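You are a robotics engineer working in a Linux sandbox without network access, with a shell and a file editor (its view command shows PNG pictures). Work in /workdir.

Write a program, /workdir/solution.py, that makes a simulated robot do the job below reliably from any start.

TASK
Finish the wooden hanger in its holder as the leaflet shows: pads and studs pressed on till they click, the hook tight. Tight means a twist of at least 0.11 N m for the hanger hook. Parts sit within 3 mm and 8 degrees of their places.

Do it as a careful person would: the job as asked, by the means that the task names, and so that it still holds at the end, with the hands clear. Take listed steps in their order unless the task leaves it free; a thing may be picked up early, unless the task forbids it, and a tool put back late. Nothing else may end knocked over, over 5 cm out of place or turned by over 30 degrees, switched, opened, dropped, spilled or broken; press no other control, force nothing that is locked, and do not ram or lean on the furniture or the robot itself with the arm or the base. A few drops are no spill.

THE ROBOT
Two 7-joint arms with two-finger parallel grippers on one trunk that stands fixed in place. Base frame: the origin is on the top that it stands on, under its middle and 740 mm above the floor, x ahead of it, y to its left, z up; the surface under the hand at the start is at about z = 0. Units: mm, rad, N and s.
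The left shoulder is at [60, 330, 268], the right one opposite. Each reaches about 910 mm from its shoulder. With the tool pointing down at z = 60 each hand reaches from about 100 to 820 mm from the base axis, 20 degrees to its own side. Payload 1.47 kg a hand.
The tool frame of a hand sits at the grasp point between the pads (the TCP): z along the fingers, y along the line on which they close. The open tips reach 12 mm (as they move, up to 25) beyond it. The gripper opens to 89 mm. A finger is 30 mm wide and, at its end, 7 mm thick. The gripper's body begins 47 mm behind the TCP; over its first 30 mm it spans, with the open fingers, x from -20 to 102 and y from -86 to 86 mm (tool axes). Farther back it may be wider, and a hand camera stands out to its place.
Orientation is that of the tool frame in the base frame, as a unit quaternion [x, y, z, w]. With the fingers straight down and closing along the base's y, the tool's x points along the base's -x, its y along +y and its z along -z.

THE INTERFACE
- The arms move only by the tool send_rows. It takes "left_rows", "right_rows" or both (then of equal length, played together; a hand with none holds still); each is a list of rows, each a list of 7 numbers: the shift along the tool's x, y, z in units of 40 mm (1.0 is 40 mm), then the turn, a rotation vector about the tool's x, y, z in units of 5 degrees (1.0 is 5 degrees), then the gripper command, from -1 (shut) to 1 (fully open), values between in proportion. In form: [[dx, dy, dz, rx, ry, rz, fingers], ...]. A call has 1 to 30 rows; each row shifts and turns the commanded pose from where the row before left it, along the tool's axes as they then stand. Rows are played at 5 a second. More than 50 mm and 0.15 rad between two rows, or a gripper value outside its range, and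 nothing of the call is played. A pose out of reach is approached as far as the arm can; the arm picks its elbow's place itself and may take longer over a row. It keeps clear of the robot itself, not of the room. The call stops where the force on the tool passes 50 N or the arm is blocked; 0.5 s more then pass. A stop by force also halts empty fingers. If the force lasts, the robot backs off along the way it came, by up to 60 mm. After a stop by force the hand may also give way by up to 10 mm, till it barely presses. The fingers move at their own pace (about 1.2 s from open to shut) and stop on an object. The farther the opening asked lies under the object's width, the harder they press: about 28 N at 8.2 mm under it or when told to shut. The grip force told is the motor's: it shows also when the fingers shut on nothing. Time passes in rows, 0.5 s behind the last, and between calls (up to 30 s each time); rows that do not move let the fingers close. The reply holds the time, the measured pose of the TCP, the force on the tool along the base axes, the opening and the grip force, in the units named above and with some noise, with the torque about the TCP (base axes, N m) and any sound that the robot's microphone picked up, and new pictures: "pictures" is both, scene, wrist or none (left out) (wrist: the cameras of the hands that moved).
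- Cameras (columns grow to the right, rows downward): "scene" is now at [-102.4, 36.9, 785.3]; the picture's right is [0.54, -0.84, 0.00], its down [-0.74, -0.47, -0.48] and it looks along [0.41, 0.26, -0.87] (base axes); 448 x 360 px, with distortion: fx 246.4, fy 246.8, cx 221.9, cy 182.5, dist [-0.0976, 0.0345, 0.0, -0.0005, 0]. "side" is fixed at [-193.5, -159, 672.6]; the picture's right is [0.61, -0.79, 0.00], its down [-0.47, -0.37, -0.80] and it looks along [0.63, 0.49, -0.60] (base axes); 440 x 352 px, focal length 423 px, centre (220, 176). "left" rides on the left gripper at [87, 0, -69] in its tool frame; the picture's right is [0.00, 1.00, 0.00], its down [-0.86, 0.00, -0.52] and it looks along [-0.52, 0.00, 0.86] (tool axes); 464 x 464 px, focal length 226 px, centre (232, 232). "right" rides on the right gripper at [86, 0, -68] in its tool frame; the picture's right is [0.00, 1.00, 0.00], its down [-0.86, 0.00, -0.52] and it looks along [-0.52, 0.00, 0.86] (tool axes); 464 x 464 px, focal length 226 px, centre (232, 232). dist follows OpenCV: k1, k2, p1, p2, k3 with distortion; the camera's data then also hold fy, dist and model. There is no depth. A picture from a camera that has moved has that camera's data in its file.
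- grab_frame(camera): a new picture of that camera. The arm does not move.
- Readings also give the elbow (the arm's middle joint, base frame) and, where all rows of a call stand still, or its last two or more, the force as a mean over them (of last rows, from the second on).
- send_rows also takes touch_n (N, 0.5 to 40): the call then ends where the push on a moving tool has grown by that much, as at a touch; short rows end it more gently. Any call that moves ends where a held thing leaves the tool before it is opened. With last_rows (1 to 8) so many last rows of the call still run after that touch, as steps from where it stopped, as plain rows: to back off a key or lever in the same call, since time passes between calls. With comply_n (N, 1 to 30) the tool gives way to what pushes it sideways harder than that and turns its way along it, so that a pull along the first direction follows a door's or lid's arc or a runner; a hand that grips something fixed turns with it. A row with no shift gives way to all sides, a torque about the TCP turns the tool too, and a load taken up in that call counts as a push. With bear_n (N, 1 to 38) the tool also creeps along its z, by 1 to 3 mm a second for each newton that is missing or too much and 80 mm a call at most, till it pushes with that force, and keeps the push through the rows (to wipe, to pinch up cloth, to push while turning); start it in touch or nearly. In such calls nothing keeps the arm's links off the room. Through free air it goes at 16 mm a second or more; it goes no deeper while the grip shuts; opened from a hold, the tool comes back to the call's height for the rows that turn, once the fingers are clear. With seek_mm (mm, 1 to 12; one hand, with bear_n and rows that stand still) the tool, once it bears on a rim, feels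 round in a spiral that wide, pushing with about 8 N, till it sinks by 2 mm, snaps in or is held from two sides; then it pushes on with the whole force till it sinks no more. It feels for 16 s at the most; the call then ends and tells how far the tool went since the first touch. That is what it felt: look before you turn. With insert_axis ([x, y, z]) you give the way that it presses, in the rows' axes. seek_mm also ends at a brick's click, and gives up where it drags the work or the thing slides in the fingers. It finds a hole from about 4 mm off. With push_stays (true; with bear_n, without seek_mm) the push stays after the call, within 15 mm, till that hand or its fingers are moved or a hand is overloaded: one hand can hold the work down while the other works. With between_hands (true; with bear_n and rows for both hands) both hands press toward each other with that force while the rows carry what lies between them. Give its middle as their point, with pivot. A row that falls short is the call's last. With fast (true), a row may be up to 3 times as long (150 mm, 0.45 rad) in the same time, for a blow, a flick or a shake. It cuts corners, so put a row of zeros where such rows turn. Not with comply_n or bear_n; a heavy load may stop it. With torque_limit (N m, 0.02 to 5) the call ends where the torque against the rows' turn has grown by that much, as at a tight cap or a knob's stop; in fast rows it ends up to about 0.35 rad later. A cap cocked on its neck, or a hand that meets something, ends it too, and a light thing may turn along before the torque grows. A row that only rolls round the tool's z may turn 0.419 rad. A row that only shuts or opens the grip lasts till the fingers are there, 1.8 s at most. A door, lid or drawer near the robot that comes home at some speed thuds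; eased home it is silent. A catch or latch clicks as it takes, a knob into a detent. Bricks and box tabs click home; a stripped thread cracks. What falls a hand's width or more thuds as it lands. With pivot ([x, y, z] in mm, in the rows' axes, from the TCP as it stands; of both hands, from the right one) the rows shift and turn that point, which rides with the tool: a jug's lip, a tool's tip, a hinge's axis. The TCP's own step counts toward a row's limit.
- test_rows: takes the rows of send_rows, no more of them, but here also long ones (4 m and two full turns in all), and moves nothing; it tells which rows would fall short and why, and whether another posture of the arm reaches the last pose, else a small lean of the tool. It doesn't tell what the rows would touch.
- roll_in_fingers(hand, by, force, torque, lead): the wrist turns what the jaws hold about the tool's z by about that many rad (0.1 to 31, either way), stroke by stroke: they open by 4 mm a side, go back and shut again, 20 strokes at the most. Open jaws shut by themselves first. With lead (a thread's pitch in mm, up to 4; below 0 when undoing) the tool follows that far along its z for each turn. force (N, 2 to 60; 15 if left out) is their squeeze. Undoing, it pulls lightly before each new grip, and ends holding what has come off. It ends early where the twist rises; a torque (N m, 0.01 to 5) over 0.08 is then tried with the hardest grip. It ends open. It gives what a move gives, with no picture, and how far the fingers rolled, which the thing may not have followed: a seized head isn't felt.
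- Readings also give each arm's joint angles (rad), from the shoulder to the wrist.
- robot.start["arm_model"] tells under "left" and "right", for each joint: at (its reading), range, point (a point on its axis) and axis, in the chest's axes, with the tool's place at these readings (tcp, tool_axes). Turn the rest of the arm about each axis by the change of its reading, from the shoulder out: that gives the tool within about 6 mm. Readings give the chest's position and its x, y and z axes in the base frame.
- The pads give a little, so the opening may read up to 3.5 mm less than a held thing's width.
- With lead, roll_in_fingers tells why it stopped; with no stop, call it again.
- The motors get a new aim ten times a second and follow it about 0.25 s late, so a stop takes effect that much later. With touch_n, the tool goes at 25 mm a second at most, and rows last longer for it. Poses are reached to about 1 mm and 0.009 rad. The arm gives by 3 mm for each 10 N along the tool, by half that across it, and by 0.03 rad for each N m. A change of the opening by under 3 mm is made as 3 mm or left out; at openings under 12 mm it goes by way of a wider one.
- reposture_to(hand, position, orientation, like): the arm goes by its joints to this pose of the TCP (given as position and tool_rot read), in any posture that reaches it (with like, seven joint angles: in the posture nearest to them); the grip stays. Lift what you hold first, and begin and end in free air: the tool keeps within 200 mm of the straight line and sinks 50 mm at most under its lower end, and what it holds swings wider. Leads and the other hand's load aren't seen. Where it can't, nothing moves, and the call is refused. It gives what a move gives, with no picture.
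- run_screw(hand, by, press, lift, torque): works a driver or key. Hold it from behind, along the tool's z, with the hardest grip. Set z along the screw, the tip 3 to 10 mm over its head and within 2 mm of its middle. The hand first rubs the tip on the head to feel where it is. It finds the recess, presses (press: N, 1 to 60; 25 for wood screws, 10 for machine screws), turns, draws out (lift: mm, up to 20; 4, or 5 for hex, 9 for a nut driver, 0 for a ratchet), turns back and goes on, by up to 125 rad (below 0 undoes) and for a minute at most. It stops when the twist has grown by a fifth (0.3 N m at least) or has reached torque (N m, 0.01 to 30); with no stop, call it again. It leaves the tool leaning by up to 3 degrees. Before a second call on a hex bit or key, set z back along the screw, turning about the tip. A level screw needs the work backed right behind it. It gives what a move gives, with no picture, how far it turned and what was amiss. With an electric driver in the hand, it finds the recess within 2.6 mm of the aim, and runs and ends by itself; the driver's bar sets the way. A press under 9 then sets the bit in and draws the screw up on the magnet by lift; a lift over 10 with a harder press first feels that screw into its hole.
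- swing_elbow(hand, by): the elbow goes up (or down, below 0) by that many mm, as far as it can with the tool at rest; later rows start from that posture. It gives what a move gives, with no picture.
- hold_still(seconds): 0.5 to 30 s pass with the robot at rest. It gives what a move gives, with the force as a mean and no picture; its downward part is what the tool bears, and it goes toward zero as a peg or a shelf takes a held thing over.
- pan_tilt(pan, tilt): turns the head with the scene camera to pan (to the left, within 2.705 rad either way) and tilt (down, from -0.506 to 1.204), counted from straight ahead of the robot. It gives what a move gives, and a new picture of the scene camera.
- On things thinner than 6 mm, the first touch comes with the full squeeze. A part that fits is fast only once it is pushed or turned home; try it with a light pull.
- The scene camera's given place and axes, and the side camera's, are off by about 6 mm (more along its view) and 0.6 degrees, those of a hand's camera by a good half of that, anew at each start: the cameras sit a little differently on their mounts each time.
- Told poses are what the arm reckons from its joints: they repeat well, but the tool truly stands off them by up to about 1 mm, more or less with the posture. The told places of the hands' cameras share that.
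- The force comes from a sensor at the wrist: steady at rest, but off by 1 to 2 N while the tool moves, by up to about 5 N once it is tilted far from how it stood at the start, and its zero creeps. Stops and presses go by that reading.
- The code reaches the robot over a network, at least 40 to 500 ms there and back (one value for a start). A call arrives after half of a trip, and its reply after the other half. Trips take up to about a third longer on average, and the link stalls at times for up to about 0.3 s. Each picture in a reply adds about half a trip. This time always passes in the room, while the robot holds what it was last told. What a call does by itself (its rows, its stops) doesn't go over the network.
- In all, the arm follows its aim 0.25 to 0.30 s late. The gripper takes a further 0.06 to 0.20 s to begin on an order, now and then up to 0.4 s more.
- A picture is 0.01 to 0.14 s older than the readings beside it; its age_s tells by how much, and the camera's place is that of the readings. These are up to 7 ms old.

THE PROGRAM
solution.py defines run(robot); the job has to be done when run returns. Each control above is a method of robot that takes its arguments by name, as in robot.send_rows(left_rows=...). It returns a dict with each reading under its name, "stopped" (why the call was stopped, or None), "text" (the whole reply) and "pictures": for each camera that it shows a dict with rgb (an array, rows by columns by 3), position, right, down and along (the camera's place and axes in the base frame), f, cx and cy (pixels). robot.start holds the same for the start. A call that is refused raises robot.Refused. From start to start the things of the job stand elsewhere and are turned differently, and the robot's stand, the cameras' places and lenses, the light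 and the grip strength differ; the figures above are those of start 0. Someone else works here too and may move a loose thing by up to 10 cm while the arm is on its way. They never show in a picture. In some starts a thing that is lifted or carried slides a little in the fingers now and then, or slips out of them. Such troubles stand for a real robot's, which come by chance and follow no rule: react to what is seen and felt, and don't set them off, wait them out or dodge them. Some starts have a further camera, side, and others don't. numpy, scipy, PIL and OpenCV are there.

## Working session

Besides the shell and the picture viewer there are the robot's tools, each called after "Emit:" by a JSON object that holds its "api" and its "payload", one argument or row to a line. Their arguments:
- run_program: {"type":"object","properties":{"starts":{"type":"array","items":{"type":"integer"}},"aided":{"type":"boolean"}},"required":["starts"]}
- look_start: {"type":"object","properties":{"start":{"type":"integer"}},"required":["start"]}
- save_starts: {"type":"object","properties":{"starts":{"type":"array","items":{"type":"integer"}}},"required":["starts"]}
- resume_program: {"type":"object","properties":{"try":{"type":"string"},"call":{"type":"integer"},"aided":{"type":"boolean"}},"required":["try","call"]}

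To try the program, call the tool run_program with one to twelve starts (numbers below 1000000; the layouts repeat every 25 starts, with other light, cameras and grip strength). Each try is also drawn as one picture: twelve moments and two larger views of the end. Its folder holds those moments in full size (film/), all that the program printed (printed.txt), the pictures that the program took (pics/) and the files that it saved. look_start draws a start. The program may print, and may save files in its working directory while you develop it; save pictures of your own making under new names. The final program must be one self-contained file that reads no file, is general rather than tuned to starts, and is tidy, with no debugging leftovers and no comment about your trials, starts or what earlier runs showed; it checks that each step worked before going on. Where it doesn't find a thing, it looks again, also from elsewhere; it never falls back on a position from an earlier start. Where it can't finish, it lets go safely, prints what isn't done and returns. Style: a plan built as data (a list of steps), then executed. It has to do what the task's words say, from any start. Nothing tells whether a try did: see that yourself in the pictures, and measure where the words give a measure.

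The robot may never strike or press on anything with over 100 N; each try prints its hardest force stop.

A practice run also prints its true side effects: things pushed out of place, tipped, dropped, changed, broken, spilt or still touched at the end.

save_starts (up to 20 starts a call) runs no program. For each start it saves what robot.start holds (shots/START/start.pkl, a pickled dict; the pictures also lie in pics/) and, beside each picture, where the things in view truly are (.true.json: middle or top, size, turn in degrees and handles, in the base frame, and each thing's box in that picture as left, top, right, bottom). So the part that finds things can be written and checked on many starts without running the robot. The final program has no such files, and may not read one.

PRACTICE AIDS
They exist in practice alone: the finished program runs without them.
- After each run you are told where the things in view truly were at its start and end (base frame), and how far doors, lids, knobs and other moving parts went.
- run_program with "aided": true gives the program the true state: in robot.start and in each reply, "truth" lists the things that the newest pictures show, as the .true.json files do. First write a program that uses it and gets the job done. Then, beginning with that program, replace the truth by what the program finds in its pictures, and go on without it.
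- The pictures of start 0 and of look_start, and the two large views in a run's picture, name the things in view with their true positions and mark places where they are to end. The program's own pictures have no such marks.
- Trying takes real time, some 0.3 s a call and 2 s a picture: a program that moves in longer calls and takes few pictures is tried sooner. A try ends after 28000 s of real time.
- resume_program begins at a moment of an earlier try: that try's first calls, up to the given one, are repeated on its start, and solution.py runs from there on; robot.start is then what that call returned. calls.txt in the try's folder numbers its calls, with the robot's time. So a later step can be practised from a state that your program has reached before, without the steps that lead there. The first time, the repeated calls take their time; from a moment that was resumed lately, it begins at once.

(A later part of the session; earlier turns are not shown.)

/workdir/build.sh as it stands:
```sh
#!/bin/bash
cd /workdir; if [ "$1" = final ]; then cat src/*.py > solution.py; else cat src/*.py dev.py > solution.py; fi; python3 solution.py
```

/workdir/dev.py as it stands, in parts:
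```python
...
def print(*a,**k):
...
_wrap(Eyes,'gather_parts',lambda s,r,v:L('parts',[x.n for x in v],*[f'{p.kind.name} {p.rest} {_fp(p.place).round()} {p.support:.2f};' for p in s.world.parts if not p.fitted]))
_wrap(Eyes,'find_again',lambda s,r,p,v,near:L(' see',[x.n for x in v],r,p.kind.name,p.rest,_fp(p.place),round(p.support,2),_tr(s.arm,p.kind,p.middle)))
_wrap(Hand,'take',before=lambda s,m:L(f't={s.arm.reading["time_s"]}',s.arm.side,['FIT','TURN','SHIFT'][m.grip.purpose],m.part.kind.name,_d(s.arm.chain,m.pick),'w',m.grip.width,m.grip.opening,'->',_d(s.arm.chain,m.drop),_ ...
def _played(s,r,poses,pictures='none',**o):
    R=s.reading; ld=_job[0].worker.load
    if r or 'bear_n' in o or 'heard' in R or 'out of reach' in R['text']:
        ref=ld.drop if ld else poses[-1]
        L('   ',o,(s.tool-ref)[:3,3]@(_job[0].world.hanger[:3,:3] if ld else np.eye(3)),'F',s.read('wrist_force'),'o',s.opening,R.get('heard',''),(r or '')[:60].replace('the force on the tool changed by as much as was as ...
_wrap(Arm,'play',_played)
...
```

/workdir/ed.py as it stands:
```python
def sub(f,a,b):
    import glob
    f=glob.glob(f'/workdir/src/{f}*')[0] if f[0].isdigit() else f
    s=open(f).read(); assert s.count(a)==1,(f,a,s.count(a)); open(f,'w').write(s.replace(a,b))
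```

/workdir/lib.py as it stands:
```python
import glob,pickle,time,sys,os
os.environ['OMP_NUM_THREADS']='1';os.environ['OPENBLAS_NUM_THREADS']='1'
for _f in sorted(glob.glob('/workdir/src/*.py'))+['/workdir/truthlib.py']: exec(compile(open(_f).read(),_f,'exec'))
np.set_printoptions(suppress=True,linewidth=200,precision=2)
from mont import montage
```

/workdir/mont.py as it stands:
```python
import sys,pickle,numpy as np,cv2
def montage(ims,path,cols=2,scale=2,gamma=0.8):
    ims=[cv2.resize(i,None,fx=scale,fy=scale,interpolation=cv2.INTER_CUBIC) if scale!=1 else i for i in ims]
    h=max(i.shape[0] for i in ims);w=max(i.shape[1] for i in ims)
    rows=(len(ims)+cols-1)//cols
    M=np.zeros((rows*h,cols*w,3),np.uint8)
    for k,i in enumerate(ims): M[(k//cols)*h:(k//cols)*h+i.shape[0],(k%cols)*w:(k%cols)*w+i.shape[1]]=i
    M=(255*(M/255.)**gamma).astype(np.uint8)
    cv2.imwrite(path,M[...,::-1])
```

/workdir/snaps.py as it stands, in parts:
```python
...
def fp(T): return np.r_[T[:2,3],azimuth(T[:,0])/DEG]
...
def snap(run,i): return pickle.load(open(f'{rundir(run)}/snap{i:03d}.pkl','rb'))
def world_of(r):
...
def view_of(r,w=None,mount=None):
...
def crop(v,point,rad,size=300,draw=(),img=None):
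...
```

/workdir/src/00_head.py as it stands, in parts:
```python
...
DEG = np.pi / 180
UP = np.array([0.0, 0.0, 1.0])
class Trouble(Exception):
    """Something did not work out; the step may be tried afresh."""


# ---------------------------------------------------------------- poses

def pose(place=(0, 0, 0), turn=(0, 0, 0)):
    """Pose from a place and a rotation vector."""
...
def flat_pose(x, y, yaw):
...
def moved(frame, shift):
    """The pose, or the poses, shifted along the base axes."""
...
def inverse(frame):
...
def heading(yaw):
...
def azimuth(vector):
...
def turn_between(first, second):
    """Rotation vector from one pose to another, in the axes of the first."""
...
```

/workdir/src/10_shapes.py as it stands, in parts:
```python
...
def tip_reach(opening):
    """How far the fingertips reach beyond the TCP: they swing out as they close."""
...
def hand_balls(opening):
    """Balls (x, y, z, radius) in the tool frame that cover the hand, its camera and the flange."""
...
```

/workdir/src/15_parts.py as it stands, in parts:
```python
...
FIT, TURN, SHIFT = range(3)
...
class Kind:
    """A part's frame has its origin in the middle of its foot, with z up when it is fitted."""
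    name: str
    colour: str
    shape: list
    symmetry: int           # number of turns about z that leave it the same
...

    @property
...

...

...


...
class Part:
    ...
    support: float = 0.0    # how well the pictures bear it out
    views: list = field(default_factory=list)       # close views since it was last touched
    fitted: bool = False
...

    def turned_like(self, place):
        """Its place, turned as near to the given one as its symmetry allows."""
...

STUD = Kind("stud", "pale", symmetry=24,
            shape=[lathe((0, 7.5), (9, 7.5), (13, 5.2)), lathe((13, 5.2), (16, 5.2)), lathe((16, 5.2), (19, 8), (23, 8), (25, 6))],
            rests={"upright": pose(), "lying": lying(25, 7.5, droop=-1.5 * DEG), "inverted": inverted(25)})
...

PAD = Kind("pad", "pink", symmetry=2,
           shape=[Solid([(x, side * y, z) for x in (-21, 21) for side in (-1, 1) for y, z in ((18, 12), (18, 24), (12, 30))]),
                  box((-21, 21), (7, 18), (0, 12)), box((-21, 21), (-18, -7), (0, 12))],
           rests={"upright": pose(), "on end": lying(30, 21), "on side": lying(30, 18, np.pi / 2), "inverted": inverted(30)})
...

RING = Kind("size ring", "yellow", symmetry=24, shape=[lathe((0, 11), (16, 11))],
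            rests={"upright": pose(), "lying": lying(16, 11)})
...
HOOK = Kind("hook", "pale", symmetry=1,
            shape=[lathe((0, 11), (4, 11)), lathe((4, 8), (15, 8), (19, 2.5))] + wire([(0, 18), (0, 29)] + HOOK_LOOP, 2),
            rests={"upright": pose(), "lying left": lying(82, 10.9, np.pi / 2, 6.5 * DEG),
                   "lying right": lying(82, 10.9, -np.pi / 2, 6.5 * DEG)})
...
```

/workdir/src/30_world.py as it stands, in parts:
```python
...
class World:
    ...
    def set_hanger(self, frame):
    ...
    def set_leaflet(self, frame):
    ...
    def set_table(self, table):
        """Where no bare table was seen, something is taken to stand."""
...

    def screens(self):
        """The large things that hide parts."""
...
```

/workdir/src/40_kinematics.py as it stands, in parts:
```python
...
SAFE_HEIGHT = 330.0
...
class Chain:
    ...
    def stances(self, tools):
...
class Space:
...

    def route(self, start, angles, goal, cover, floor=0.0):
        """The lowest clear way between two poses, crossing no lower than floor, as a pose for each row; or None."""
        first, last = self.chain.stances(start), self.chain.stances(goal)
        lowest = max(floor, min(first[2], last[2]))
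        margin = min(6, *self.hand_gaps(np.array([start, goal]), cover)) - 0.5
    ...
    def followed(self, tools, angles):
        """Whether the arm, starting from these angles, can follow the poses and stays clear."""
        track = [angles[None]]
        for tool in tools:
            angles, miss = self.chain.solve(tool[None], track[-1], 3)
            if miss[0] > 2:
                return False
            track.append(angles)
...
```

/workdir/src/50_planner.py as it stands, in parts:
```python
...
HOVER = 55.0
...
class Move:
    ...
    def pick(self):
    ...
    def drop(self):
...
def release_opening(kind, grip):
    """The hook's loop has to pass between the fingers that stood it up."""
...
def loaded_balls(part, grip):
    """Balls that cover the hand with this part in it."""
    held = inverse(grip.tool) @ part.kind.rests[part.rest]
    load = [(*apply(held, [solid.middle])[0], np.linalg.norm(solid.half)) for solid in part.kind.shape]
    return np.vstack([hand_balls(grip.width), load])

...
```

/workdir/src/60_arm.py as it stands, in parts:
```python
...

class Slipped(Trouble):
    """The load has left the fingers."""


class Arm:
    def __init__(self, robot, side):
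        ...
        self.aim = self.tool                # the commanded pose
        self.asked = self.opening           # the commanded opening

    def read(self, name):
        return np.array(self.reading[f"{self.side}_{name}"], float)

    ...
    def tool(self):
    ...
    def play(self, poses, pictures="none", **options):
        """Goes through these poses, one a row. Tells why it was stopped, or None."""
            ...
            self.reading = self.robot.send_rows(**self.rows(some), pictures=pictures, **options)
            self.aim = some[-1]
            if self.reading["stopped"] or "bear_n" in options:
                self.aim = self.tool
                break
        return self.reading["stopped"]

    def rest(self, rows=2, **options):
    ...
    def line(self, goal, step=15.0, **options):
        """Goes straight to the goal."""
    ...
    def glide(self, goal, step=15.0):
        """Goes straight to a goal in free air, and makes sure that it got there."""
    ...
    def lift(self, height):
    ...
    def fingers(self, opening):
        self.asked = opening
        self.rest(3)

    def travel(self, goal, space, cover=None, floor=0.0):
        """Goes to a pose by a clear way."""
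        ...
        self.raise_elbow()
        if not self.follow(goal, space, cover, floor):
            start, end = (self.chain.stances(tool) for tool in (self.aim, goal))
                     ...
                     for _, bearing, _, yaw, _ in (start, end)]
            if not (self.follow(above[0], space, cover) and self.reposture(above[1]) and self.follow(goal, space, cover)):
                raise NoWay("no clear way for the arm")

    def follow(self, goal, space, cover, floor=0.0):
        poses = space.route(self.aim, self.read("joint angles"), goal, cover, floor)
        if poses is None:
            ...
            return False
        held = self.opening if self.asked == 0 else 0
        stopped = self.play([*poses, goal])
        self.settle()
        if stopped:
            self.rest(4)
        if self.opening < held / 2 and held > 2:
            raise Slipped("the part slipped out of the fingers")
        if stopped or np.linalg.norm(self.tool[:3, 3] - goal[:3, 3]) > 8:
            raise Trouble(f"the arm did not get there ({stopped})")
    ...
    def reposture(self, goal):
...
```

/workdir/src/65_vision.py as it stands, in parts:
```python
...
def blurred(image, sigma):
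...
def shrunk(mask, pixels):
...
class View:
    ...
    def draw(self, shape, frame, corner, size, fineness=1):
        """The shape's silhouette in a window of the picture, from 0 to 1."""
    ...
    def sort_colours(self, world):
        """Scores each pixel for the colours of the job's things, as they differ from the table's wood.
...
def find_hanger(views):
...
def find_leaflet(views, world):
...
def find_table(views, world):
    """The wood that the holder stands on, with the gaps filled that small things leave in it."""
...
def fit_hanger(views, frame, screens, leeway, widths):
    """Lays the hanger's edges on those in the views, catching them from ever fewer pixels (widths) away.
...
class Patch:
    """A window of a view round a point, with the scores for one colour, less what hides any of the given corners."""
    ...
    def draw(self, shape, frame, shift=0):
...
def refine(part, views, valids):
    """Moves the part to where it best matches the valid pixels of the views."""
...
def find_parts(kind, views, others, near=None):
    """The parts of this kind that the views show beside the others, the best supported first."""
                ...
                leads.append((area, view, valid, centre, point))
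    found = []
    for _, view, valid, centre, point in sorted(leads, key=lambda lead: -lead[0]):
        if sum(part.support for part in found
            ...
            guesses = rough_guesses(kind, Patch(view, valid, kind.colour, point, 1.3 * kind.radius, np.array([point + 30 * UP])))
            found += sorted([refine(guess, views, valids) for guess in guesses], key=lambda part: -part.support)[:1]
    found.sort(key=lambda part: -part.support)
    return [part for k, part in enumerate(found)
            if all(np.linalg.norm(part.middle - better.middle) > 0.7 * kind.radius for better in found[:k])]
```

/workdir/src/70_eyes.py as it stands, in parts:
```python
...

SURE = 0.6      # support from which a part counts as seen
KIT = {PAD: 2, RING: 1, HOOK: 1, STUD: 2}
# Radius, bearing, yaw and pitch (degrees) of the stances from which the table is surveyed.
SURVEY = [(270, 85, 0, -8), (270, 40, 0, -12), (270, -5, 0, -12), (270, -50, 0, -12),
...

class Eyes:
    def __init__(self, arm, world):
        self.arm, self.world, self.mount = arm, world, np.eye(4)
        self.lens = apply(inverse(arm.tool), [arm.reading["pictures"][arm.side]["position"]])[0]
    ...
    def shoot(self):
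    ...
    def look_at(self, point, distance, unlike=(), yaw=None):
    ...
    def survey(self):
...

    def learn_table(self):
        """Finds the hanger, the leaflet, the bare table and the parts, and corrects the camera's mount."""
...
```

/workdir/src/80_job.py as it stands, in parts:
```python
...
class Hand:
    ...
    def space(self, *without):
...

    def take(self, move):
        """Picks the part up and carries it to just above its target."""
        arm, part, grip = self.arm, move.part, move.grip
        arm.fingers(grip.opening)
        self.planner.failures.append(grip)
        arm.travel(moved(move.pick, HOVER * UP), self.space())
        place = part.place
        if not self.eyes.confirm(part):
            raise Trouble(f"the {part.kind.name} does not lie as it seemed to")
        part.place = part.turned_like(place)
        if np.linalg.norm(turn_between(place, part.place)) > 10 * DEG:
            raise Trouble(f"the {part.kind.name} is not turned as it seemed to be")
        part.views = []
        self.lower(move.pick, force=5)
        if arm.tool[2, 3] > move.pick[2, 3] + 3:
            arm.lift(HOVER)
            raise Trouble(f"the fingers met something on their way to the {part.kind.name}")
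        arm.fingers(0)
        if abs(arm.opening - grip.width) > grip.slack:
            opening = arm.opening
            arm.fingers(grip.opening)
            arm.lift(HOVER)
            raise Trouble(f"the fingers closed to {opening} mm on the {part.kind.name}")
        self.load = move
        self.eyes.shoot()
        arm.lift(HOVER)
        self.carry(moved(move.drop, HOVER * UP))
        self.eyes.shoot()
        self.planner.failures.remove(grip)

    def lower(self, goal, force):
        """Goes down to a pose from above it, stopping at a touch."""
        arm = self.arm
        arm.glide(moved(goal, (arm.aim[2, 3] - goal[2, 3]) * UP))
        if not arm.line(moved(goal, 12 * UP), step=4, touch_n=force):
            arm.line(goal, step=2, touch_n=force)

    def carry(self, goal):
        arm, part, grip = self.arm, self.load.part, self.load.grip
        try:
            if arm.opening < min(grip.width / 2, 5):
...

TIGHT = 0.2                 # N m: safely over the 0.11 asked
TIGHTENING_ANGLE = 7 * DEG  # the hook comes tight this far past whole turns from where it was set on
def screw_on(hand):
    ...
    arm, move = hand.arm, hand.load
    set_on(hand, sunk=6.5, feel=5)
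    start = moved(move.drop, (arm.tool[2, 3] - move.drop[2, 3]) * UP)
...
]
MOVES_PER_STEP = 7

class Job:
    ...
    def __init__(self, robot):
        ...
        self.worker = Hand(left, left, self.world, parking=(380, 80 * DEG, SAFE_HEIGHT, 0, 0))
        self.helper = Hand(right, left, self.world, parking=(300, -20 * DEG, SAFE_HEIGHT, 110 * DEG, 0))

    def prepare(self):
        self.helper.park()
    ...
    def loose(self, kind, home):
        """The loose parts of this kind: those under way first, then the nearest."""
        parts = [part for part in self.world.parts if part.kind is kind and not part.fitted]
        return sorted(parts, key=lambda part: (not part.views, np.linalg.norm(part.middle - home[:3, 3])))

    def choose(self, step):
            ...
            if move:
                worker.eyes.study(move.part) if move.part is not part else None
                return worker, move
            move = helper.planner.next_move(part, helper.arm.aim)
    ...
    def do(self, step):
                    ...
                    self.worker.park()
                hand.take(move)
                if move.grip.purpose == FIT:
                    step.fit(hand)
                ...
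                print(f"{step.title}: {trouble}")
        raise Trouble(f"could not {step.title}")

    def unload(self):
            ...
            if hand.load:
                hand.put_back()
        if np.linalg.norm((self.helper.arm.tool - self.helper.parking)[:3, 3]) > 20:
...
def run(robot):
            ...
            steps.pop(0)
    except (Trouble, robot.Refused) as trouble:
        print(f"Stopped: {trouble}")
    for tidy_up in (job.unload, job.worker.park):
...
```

View /workdir/v/a.png

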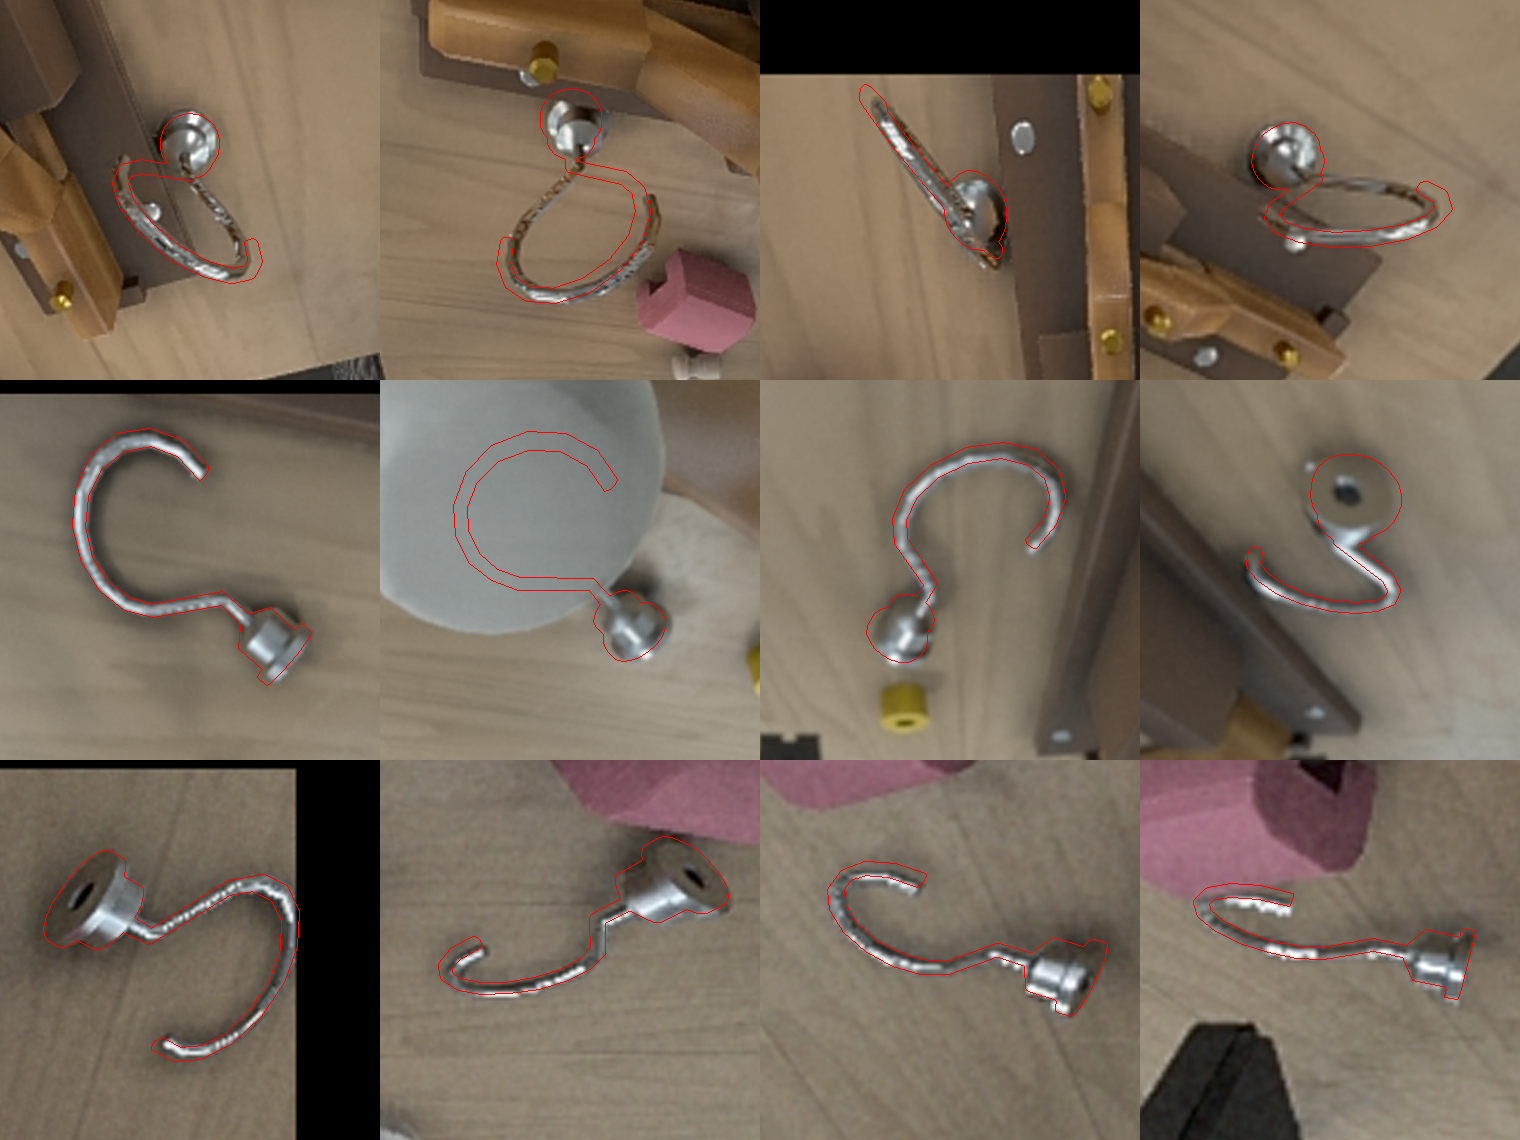

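```bash
cd /workdir && cat > e.py <<'EOF'
from ed import sub
sub('65','''        scores = {"wood": woody, "pink": rosiness / 0.5, "yellow": (yellow - 2.2 * np.maximum(red, 0)) / 0.8,
                  "pale": np.minimum(paleness, 2 - np.abs(rosiness) / 0.08), "paper": (warmth < -0.15) & (light > 0),
''','''        paleness = np.minimum(paleness, 2 - np.abs(rosiness) / 0.08)
        # Chrome that mirrors the table shows only by its sparkle.
        sparkle = blurred(np.abs(light - cv2.medianBlur(np.clip(150 + 100 * light, 0, 255).astype(np.uint8), 21) / 100 + 1.5), 0.8)
        scores = {"wood": woody, "pink": rosiness / 0.5, "yellow": (yellow - 2.2 * np.maximum(red, 0)) / 0.8, "pale": paleness,
                  "chrome": np.maximum(paleness, shrunk(bare, 2) * sparkle / SPK), "paper": (warmth < -0.15) & (light > 0),
''')
sub('15','HOOK = Kind("hook", "pale"','HOOK = Kind("hook", "chrome"')
EOF
python3 e.py; cat > t.py <<'EOF'
from snaps import *
import lib
I=[]
for lib.SPK in (100,.4,.25,.15):
  for run,ids,rest,tr in (('015_start3',range(7),'upright',(442,372,112)),('015_start3',range(11),'upright',(442,372,112)),('015_start3',(11,12),'upright',(442,372,112)),('015_start3',(13,14),'upright',(442,372,112)),('015_start0',range(11),'lying right',(382,224,-134)),('015_start2',range(11),'lying right',(238,245,-33))):
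    r=snap(run,ids[-1]+1); w=world_of(r); V=[view_of(snap(run,i),w,r['mount']) for i in ids]
    P=[refine(Part(HOOK,rest,flat_pose(*tr[:2],(tr[2]+d)*DEG)),V,[v.plain for v in V]) for d in (0,180)]
    print(lib.SPK,run,fp(P[0].place)-tr,np.array([p.support for p in P]))
    if lib.SPK==.25: I+=[crop(v,P[0].middle,58,250,[],v.scores['chrome']*v.plain) for v in (V[2:4] if len(V)>2 else V)]
montage(I,'v/a.png',6,1,1)
EOF
python3 t.py
```

```text
100 015_start3 [0.68 1.11 1.34] [0.68 0.65]
100 015_start3 [0.9  1.87 2.07] [0.67 0.65]
100 015_start3 [ 0.76  0.88 -0.24] [0.62 0.59]
100 015_start3 [-2.21 -0.79 -1.42] [0.14 0.2 ]
100 015_start0 [-0.55  1.9  -0.29] [0.81 0.09]
100 015_start2 [-0.27 -0.26  0.37] [0.8  0.04]
0.4 015_start3 [1.02 0.83 0.36] [0.69 0.61]
0.4 015_start3 [ 1.38  0.98 -0.19] [0.71 0.62]
0.4 015_start3 [0.61 0.39 0.33] [0.73 0.63]
0.4 015_start3 [-1.97 -0.12  4.54] [0.23 0.25]
0.4 015_start0 [-0.18  1.95  1.24] [0.76 0.08]
0.4 015_start2 [ 0.57 -0.13  1.09] [0.8  0.05]
0.25 015_start3 [1.2  0.79 0.56] [0.68 0.59]
0.25 015_start3 [ 1.02  1.06 -0.23] [0.69 0.6 ]
0.25 015_start3 [0.64 0.21 0.37] [0.72 0.61]
0.25 015_start3 [-2.21 -0.03  4.5 ] [0.24 0.24]
0.25 015_start0 [0.09 2.   1.63] [0.68 0.08]
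0.25 015_start2 [ 1.18 -0.    1.61] [0.72 0.06]
0.15 015_start3 [0.61 1.7  1.  ] [0.65 0.57]
0.15 015_start3 [0.76 0.97 0.87] [0.65 0.57]
0.15 015_start3 [1.21 0.29 0.15] [0.67 0.56]
0.15 015_start3 [-1.62 -0.21  3.75] [0.23 0.25]
0.15 015_start0 [-0.12  1.98  1.81] [0.56 0.1 ]
0.15 015_start2 [1.41 0.28 1.36] [0.58 0.07]
```

```bash
cd /workdir && cat > e.py <<'EOF'
from ed import sub
sub('65','/ SPK','/ 0.45')
sub('65','''    found = []
    for _, view''','''    found, tried = [], []
    for _, view''')
sub('65','''            found += sorted([refine(guess, views, valids) for guess in guesses], key=lambda part: -part.support)[:1]
    found.sort(key=lambda part: -part.support)
    return [part for k, part in enumerate(found)
            if all(np.linalg.norm(part.middle - better.middle) > 0.7 * kind.radius for better in found[:k])]
''','''            tried += [refine(guess, views, valids) for guess in guesses]
            found += sorted(guesses, key=lambda part: -part.support)[:1]
    found.sort(key=lambda part: -part.support)
    for part in found:
        part.doubtful = any(part.overlaps(rival) and not part.lies_like(rival) and rival.support > part.support - 0.008 for rival in tried)
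    return [part for k, part in enumerate(found) if not any(part.overlaps(better) for better in found[:k])]
''')
sub('15','''    views: list =''','''    doubtful: bool = False  # whether they bear out another way to lie about as well
    views: list =''')
sub('15','''    def turned_like(self, place):''','''    def overlaps(self, other):
        return np.linalg.norm((self.place - other.place)[:2, 3]) < 0.7 * self.kind.radius

    def lies_like(self, other, tolerance=20 * DEG):
        return self.rest == other.rest and abs(turn_between(other.place, self.turned_like(other.place))[2]) < tolerance

    def turned_like(self, place):''')
sub('15','''    colour: str
''','''    count: int
    colour: str
    sure: float             # the support from which it counts as seen
''')
sub('15','Kind("stud", "pale", ','Kind("stud", 2, "pale", sure=0.72, ')
sub('15','Kind("pad", "pink", ','Kind("pad", 2, "pink", sure=0.6, ')
sub('15','Kind("size ring", "yellow", ','Kind("size ring", 1, "yellow", sure=0.55, ')
sub('15','Kind("hook", "chrome", ','Kind("hook", 1, "chrome", sure=0.55, ')
sub('70','''SURE = 0.6      # support from which a part counts as seen
KIT = {PAD: 2, RING: 1, HOOK: 1, STUD: 2}
''','''# The order in which a survey picks out the parts, with the support needed. The hook's nut looks much like a stud.
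SEARCH_ORDER = [(PAD, 0.5), (RING, 0.5), (STUD, 0.78), (HOOK, 0.5), (STUD, 0.62)]
''')
s=open('src/70_eyes.py').read()
a=s.index('    def learn_table')
s=s[:a]+'''    def hanger_views(self):
        hanger = self.world.hanger
        yaws = azimuth(hanger[:, 0]) + np.array([2, 1, 0, -1]) * np.pi / 2
        return [self.look_at(hanger[:3, 3] + 140 * UP + 15 * heading(yaw), 150, yaw=yaw) for yaw in yaws]

    def learn_table(self):
        """Finds the hanger, the leaflet, the bare table and the parts, and corrects the camera's mount."""
        world, views = self.world, self.survey()
        leeway = [10, 10, 0.05] + MOUNT_LEEWAY
        frame = find_hanger(views)
        if frame is None:
            raise Trouble("the hanger was not found")
        world.set_hanger(fit_hanger(views, frame, world.robot_solids, leeway, (4, 2.5, 1.5, 1)))
        leaflet = find_leaflet(views, world)
        if leaflet is None:
            raise Trouble("the leaflet was not found")
        world.set_leaflet(leaflet)
        world.set_table(find_table(views, world))
        views += self.hanger_views()
        world.set_hanger(fit_hanger(views, world.hanger, world.robot_solids + world.leaflet_solids, leeway, (3, 2, 1.2, 1)))
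        if not self.gather_parts(views):
            self.gather_parts(views + self.survey())

    def gather_parts(self, views):
        """Replaces what is known of the loose parts by what these views show; tells whether they show all."""
        world = self.world
        for view in views:
            view.sort_colours(world)
        world.parts = [part for part in world.parts if part.fitted]
        for kind, least in SEARCH_ORDER:
            if world.missing(kind):
                world.parts += [part for part in find_parts(kind, views, world.parts) if part.support > least][:world.missing(kind)]
        return not any(world.missing(kind) for kind, _ in SEARCH_ORDER)

    def find_again(self, part, views, near=None):
        """Moves the part to where the views show one like it, near a point or anywhere; tells whether they do."""
        found = find_parts(part.kind, views, [other for other in self.world.parts if other is not part], near)
        if not found or found[0].support < part.kind.sure - (0.1 if near is None else 0):
            return False
        part.rest, part.place, part.support, part.doubtful = found[0].rest, found[0].place, found[0].support, found[0].doubtful
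        return True

    def close_view(self, part):
        return self.look_at(part.middle, 165 + part.kind.height / 2, unlike=part.views)

    def examine(self, part):
        """Takes close views of the part's place until they leave no doubt how it lies; tells whether it is there."""
        for count in (2, 3, 4):
            while len(part.views) < count:
                part.views.append(self.close_view(part))
            if not self.find_again(part, part.views, part.middle):
                return False
            if not part.doubtful:
                break
        return True

    def study(self, part):
        """Finds how the part lies. If it has gone, looks round for it."""
        for attempts_left in (2, 1, 0):
            if self.examine(part):
                return
            views, part.views = part.views, []
            if not (attempts_left and (self.find_again(part, views[-1:])
                                       or self.find_again(part, [self.look_at(part.middle, 340, unlike=views)]))):
                break
        self.world.parts.remove(part)
        raise Trouble(f"the {part.kind.name} is not where it was")

    def confirm(self, part):
        """A last look before gripping: whether the part still lies as it did."""
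        before, view = replace(part), self.shoot()
        patch = Patch(view, view.plain, part.kind.colour, part.middle, part.kind.radius, part.corners)
        drawn = patch.draw(part.kind.shape, part.pose)
        shown = (drawn * patch.valid).sum()
        gone = shown > 0.3 * drawn.sum() and (drawn * patch.score).sum() < 0.2 * shown
        part.views = part.views[-3:] + [view]
        if gone or not self.find_again(part, part.views, part.middle) or np.linalg.norm((part.place - before.place)[:2, 3]) > 2.5:
            part.views = [view]
            return False
        part.place = part.turned_like(before.place)
        return part.lies_like(before, 10 * DEG)
'''
open('src/70_eyes.py','w').write(s)
sub('70','''

class Eyes:''','''MOUNT_LEEWAY = [3] * 3 + [0.01] * 3


class Eyes:''')
sub('30','''    def screens(self):''','''    def missing(self, kind):
        return kind.count - sum(part.kind is kind for part in self.parts)

    def screens(self):''')
sub('40','''        """Whether the arm, starting from these angles, can follow the poses and stays clear."""
''','''        """Whether the arm, starting from these angles, can follow the poses, stays clear and keeps its wrist bent."""
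''')
sub('40','''            if miss[0] > 2:
''','''            if miss[0] > 2 or abs(angles[0, 5]) < min(0.15, abs(track[0][0, 5]) - 0.05):
''')
sub('50','''    return np.vstack([hand_balls(grip.width), load])''','''    return np.vstack([hand_balls(grip.width), load, np.add(load, (0, 0, 10, 0))])''')
sub('50','with this part in it."""','with this part in it, even if that slides a little."""')
# ---- arm
sub('60','''class Slipped(Trouble):
    """The load has left the fingers."""


''','')
sub('60','''# the commanded opening
''','''# the commanded opening
        self.held = 0.0                     # the width of what the fingers hold
        self.clicks = 0                     # how many were heard
''')
sub('60','''            self.aim = some[-1]
            if self.reading["stopped"] or "bear_n" in options:
                self.aim = self.tool
                break
        return self.reading["stopped"]
''','''            self.clicks += any(sound in str(self.reading.get("heard")) for sound in ("snap", "click"))
            stopped = self.reading["stopped"]
            self.aim = self.tool if stopped or "bear_n" in options else some[-1]
            if stopped:
                break
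        if self.held and "left the tool" in str(stopped):
            self.rest(4)
        if self.held and self.opening < self.held / 2:
            self.held = 0.0
            raise Trouble("the part slipped out of the fingers")
        return stopped
''')
sub('60','''        self.asked = opening
        self.rest(3)
''','''        self.asked, self.held = opening, 0.0
        self.rest(3)
''')
sub('60','''            if not (self.follow(above[0], space, cover) and self.reposture(above[1]) and self.follow(goal, space, cover)):
''','''            raised = self.follow(above[0], space, cover) or self.follow(moved(self.aim, (SAFE_HEIGHT - start[2]) * UP), space, cover)
            if not (raised and self.reposture(above[1]) and self.follow(goal, space, cover)):
''')
sub('60','''        held = self.opening if self.asked == 0 else 0
''','')
sub('60','''        if stopped:
            self.rest(4)
        if self.opening < held / 2 and held > 2:
            raise Slipped("the part slipped out of the fingers")
''','')
sub('60','''    def travel(self, goal, space, cover=None, floor=0.0):''','''    def press(self, forces):
        """Pushes straight down from a touch, with one force after the other, until something clicks.

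        The arm bends sideways under the load, so the aim leans against that.
        """
        touch, clicks = self.tool, self.clicks
        lean, depth, push = -0.5 * heading(self.chain.stances(touch)[1]), 0.0, 0.0
        for force in forces:
            depth += 0.3 * max(force - push, 0)
            self.play([moved(touch, depth * (lean - UP))] * 3, touch_n=float(np.clip(46 - push, 2, 40)))
            push = self.read("wrist_force")[2]
            if self.clicks > clicks or self.tool[2, 3] < touch[2, 3] - 8:
                break
            lean -= ((self.tool - touch)[:3, 3] - 0.15 * self.read("wrist_force")) * (1, 1, 0) / (depth + 2)
        self.line(moved(touch, 4 * UP), step=5)

    def travel(self, goal, space, cover=None):''')
sub('60','if not self.follow(goal, space, cover, floor):','if not self.follow(goal, space, cover):')
sub('60','def follow(self, goal, space, cover, floor=0.0):','def follow(self, goal, space, cover):')
sub('60','goal, cover, floor)','goal, cover)')
sub('40','goal, cover, floor=0.0):','goal, cover):')
sub('40','poses, crossing no lower than floor, as','poses, as')
sub('40','max(floor, min(first[2], last[2]))','min(first[2], last[2])')
s=open('src/80_job.py').read()
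a=s.index('    def take(self'); b=s.index('TIGHT = 0.2')
s=s[:a]+'''    def take(self, move):
        """Picks the part up and carries it to just above its target."""
        arm, part, grip = self.arm, move.part, move.grip
        arm.fingers(grip.opening)
        self.planner.failures.append(grip)
        arm.travel(moved(move.pick, HOVER * UP), self.space())
        if not self.eyes.confirm(part):
            raise Trouble(f"the {part.kind.name} does not lie as it seemed to")
        part.views = []
        self.lower(move.pick, force=5)
        if arm.tool[2, 3] > move.pick[2, 3] + 3:
            arm.lift(HOVER)
            raise Trouble(f"the fingers met something on their way to the {part.kind.name}")
        arm.fingers(0)
        width = arm.opening
        if abs(width - grip.width) > grip.slack:
            arm.fingers(grip.opening)
            arm.lift(HOVER)
            raise Trouble(f"the fingers closed to {width} mm on the {part.kind.name}")
        self.load, arm.held = move, width
        arm.lift(HOVER)
        self.carry()
        self.planner.failures.remove(grip)

    def lower(self, goal, force):
        """Goes down to a pose from above it; tells whether a touch stopped it."""
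        arm = self.arm
        arm.glide(moved(goal, (arm.aim[2, 3] - goal[2, 3]) * UP))
        return (arm.aim[2, 3] > goal[2, 3] + 20 and arm.line(moved(goal, 16 * UP), step=4, touch_n=force)
                or arm.line(goal, step=1.5, touch_n=force))

    def carry(self):
        move = self.load
        self.arm.travel(moved(move.drop, HOVER * UP), self.space(move.part), loaded_balls(move.part, move.grip))

    def put_down(self):
        """Sets the load on the table, from above its target."""
        arm, move = self.arm, self.load
        self.lower(moved(move.drop, -2 * UP), force=2.5)
        arm.glide(moved(arm.tool, 0.5 * UP))
        self.let_go()

    def let_go(self):
        move, self.load = self.load, None
        move.part.place, move.part.rest = move.target, move.grip.rest_after
        self.arm.fingers(release_opening(move.part.kind, move.grip))
        self.arm.lift(HOVER)

    def unload(self):
        """Returns a load that did not get to its target to where it was taken from, unless it has slipped out."""
        part, grip = self.load.part, self.load.grip
        if self.arm.held:
            self.load = Move(part, replace(grip, purpose=SHIFT, rest_after=part.rest, tool_after=grip.tool), part.place)
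            self.carry()
            self.put_down()
        else:
            part.place, self.load = flat_pose(*(self.arm.tool @ inverse(grip.tool))[:2, 3], 0), None


# ---------------------------------------------------------------- fitting parts

def set_on(hand, rim, feel):
    """Lowers the load onto its pin, and feels for the pin with that force if it lands on it, rim mm above home."""
    arm, name, seat = hand.arm, hand.load.part.kind.name, hand.load.drop
    hand.eyes.shoot()
    hand.lower(moved(seat, -3 * UP), force=2.5)
    for width in (4, 5, 6):
        if not min(rim) - 2.5 < arm.tool[2, 3] - seat[2, 3] < max(rim) + 3.5:
            break
        arm.rest(3, bear_n=feel, seek_mm=width)
    height = arm.tool[2, 3] - seat[2, 3]
    if height > min(rim) - 2.5:
        arm.lift(HOVER)
        raise Trouble(f"the {name} stopped {height:.1f} mm above home")


def press_on(hand):
    """Sets a stud or a pad on its pin and presses on it with the shut fingers till it clicks."""
    arm, move, part, clicks = hand.arm, hand.load, hand.load.part, hand.arm.clicks
    set_on(hand, rim=(8.5, 11.5) if part.kind is PAD else (8.5,), feel=8)
    hand.let_go()
    arm.fingers(0)
    top = moved(move.drop, (move.target[2, 3] + part.kind.height + tip_reach(0) - move.drop[2, 3]) * UP)
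    for _ in range(3):
        if not hand.lower(moved(top, -4 * UP), force=3):
            arm.lift(HOVER)
            part.place = flat_pose(*top[:2, 3], 0)
            raise Trouble(f"the {part.kind.name} is not on its pin")
        if arm.clicks == clicks:
            arm.press((8, 16, 23, 30, 36, 41))
        if arm.clicks > clicks:
            break
    arm.lift(HOVER)
    if arm.clicks == clicks:
        raise Failure(f"the {part.kind.name} does not click")


def slip_on(hand):
    """Slips the ring over the thread and the post."""
    set_on(hand, rim=(16, 28), feel=5)
    hand.arm.line(moved(hand.arm.tool, -14 * UP), step=1.2, touch_n=2.5)
    hand.let_go()


'''+s[b:]
open('src/80_job.py','w').write(s)
sub('80','set_on(hand, sunk=6.5, feel=5)','set_on(hand, rim=(10.5, 12), feel=5)')
sub('80','hand.put_back()','hand.unload()')
sub('80','''                worker.eyes.study(move.part) if move.part is not part else None
''','''                if move.part is not part:
                    worker.eyes.study(move.part)
''')
sub('80','''        raise Trouble(f"could not {step.title}")''','''        raise Failure(f"could not {step.title}")''')
sub('80','''    except (Trouble, robot.Refused) as trouble:
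        print(f"Stopped''','''    except (Trouble, Failure, robot.Refused) as trouble:
        print(f"Stopped''')
sub('80','(not part.views, np','(part is not self.latest, np')
sub('80','those under way first','the one under way first')
sub('80','''                hand.take(move)
''','''                self.latest = move.part
                hand.take(move)
''')
sub('80','''110 * DEG, 0))
''','''110 * DEG, 0))
        self.latest = None      # the part that was handled last
''')
sub('80','MOVES_PER_STEP = 7','MOVES_PER_STEP = 9')
sub('00','''afresh."""
''','''afresh."""


class Failure(Exception):
    """A step cannot be finished."""
''')
sub('dev.py',"""(r or '')[:60].replace('the force on the tool changed by as much as was asked','touch')""","""'T' if 'force on the tool changed' in str(r) else str(r or '').split('):')[-1][:40]""")
sub('dev.py',"if r or 'bear_n' in o or","if (r and not (ld and ld.grip.purpose and 'force on the tool changed' in r and abs((s.tool-ld.drop)[2,3])<2)) or 'bear_n' in o or o.get('touch_n',0)>5 or")
sub('dev.py',"round(p.support,2),","round(p.support,2),'?'*int(p.doubtful),")
EOF
python3 e.py; ./build.sh
```

```text
(no output)
```

Emit:
{"api": "run_program", "payload": {
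  "starts": [0,2,3],
  "aided": true
}}

```text
start 0: the program ran to its end; ended at 908 s after 464 calls; force stops 0; side effects: none; picture: runs/016_start0/film.png
truly, at the start (base frame, mm): size ring middle [333.0, 132.0, 8.0], turned -180.0 degrees; shoulder pad middle [246.0, 373.0, 15.0], turned -76.0 degrees; strap stud middle [205.0, 100.0, 8.0], turned 107.0 degrees; shoulder pad middle [333.0, 385.0, 15.0], turned -147.0 degrees; strap stud middle [294.0, 221.0, 8.0], turned -5.0 degrees; hanger hook middle [382.0, 224.0, 7.0], turned 137.0 degrees; small wooden hanger middle [448.0, 189.0, 75.0], turned -104.0 degrees; hanger leaflet middle [611.0, 125.0, 133.0], turned -111.0 degrees
truly, at the end (base frame, mm): size ring middle [447.0, 191.0, 120.0], turned 130.0 degrees; shoulder pad middle [416.0, 71.0, 56.0], turned 75.0 degrees; strap stud middle [431.0, 126.0, 93.0], turned -12.0 degrees; shoulder pad middle [480.0, 310.0, 53.0], turned -105.0 degrees; strap stud middle [465.0, 256.0, 92.0], turned 154.0 degrees; hanger hook middle [448.0, 192.0, 169.0], turned -106.0 degrees; small blue t-shirt middle [330.0, -326.0, 24.0], its own corners (two of the hem, then the upper outer ends) [[319.0, -301.0, 2.0], [289.0, -247.0, 3.0], [311.0, -244.0, 4.0], [374.0, -383.0, 1.0]], the middle of its top edge [366.0, -212.0, 2.0], 26% lying open; folded orange t-shirt middle [221.0, -651.0, 30.0], turned -103.0 degrees; folded white t-shirt middle [226.0, -659.0, 10.0], turned -105.0 degrees
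The hanger is finished.

start 2: the program crashed; ended at 253 s after 122 calls; force stops 0; side effects: none; picture: runs/016_start2/film.png
truly, at the start (base frame, mm): size ring middle [248.0, 516.0, 8.0], turned 63.0 degrees; shoulder pad middle [329.0, 240.0, 15.0], turned -118.0 degrees; strap stud middle [318.0, 51.0, 8.0], turned 163.0 degrees; shoulder pad middle [274.0, 334.0, 15.0], turned -175.0 degrees; strap stud middle [381.0, 356.0, 8.0], turned -8.0 degrees; hanger hook middle [238.0, 245.0, 7.0], turned -122.0 degrees; small wooden hanger middle [438.0, 290.0, 75.0], turned -104.0 degrees; hanger leaflet middle [599.0, 153.0, 133.0], turned -106.0 degrees; small blue t-shirt middle [322.0, -226.0, 24.0], its own corners (two of the hem, then the upper outer ends) [[311.0, -200.0, 2.0], [281.0, -147.0, 3.0], [303.0, -143.0, 4.0], [366.0, -282.0, 1.0]], the middle of its top edge [358.0, -111.0, 2.0], 26% lying open
truly, at the end (base frame, mm): size ring middle [248.0, 516.0, 8.0], turned 63.0 degrees; shoulder pad middle [329.0, 240.0, 15.0], turned -118.0 degrees; strap stud middle [318.0, 51.0, 8.0], turned 163.0 degrees; shoulder pad middle [274.0, 334.0, 15.0], turned -175.0 degrees; strap stud middle [352.0, -12.0, 8.0], turned 141.0 degrees; hanger hook middle [238.0, 245.0, 7.0], turned -122.0 degrees; small wooden hanger middle [438.0, 290.0, 75.0], turned -104.0 degrees; hanger leaflet middle [599.0, 153.0, 133.0], turned -106.0 degrees; folded orange t-shirt middle [214.0, -552.0, 30.0], turned -103.0 degrees; folded white t-shirt middle [220.0, -559.0, 10.0], turned -105.0 degrees; small blue t-shirt middle [322.0, -226.0, 24.0], its own corners (two of the hem, then the upper outer ends) [[311.0, -200.0, 2.0], [281.0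, -147.0, 3.0], [303.0, -143.0, 4.0], [366.0, -282.0, 1.0]], the middle of its top edge [358.0, -111.0, 2.0], 26% lying open
press on the left stud: the part slipped out of the fingers
Traceback (most recent call last):
  File "solution.py", line 1660, in run
    try: _run(robot)
         ~~~~^^^^^^^
  File "solution.py", line 1604, in run
    job.do(steps[0])
    ~~~~~~^^^^^^^^^^
  File "solution.py", line 1574, in do
    hand, move = self.choose(step)
                 ~~~~~~~~~~~^^^^^^
  File "solution.py", line 1558, in choose
    worker.eyes.study(part)
    ~~~~~~~~~~~~~~~~~^^^^^^
  File "solution.py", line 1337, in study
    if not (attempts_left and (self.find_again(part, views[-1:])
                               ~~~~~~~~~~~~~~~^^^^^^^^^^^^^^^^^^
  File "solution.py", line 1632, in g
    if after: after(self,r,*a,**k)
              ~~~~~^^^^^^^^^^^^^^^
TypeError: <lambda>() missing 1 required positional argument: 'near'

start 3: the program ran to its end; ended at 882 s after 399 calls; force stops 0; side effects: none; picture: runs/016_start3/film.png
truly, at the start (base frame, mm): size ring middle [373.0, 156.0, 8.0], turned 67.0 degrees; shoulder pad middle [348.0, 317.0, 15.0], turned -119.0 degrees; strap stud middle [279.0, 244.0, 8.0], turned 35.0 degrees; shoulder pad middle [189.0, 236.0, 15.0], turned 9.0 degrees; strap stud middle [280.0, 303.0, 8.0], turned -91.0 degrees; hanger hook middle [442.0, 372.0, 41.0], turned 112.0 degrees; small wooden hanger middle [466.0, 259.0, 75.0], turned -102.0 degrees; hanger leaflet middle [663.0, 170.0, 133.0], turned -105.0 degrees; small blue t-shirt middle [370.0, -261.0, 24.0], its own corners (two of the hem, then the upper outer ends) [[358.0, -236.0, 2.0], [326.0, -184.0, 3.0], [348.0, -180.0, 4.0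], [416.0, -316.0, 1.0]], the middle of its top edge [401.0, -146.0, 2.0], 26% lying open
truly, at the end (base frame, mm): size ring middle [466.0, 259.0, 118.0], turned 144.0 degrees; shoulder pad middle [492.0, 380.0, 53.0], turned -103.0 degrees; strap stud middle [452.0, 193.0, 91.0], turned -22.0 degrees; shoulder pad middle [441.0, 137.0, 53.0], turned -102.0 degrees; strap stud middle [480.0, 324.0, 91.0], turned 116.0 degrees; hanger hook middle [466.0, 258.0, 167.0], turned -102.0 degrees; folded orange t-shirt middle [275.0, -591.0, 30.0], turned -100.0 degrees; small blue t-shirt middle [370.0, -261.0, 24.0], its own corners (two of the hem, then the upper outer ends) [[358.0, -236.0, 2.0], [326.0, -184.0, 3.0], [348.0, -180.0, 4.0], [416.0, -316.0, 1.0]], the middle of its top edge [401.0, -146.0, 2.0], 26% lying open; folded white t-shirt middle [280.0, -598.0, 10.0], turned -103.0 degrees
The hanger is finished.
```

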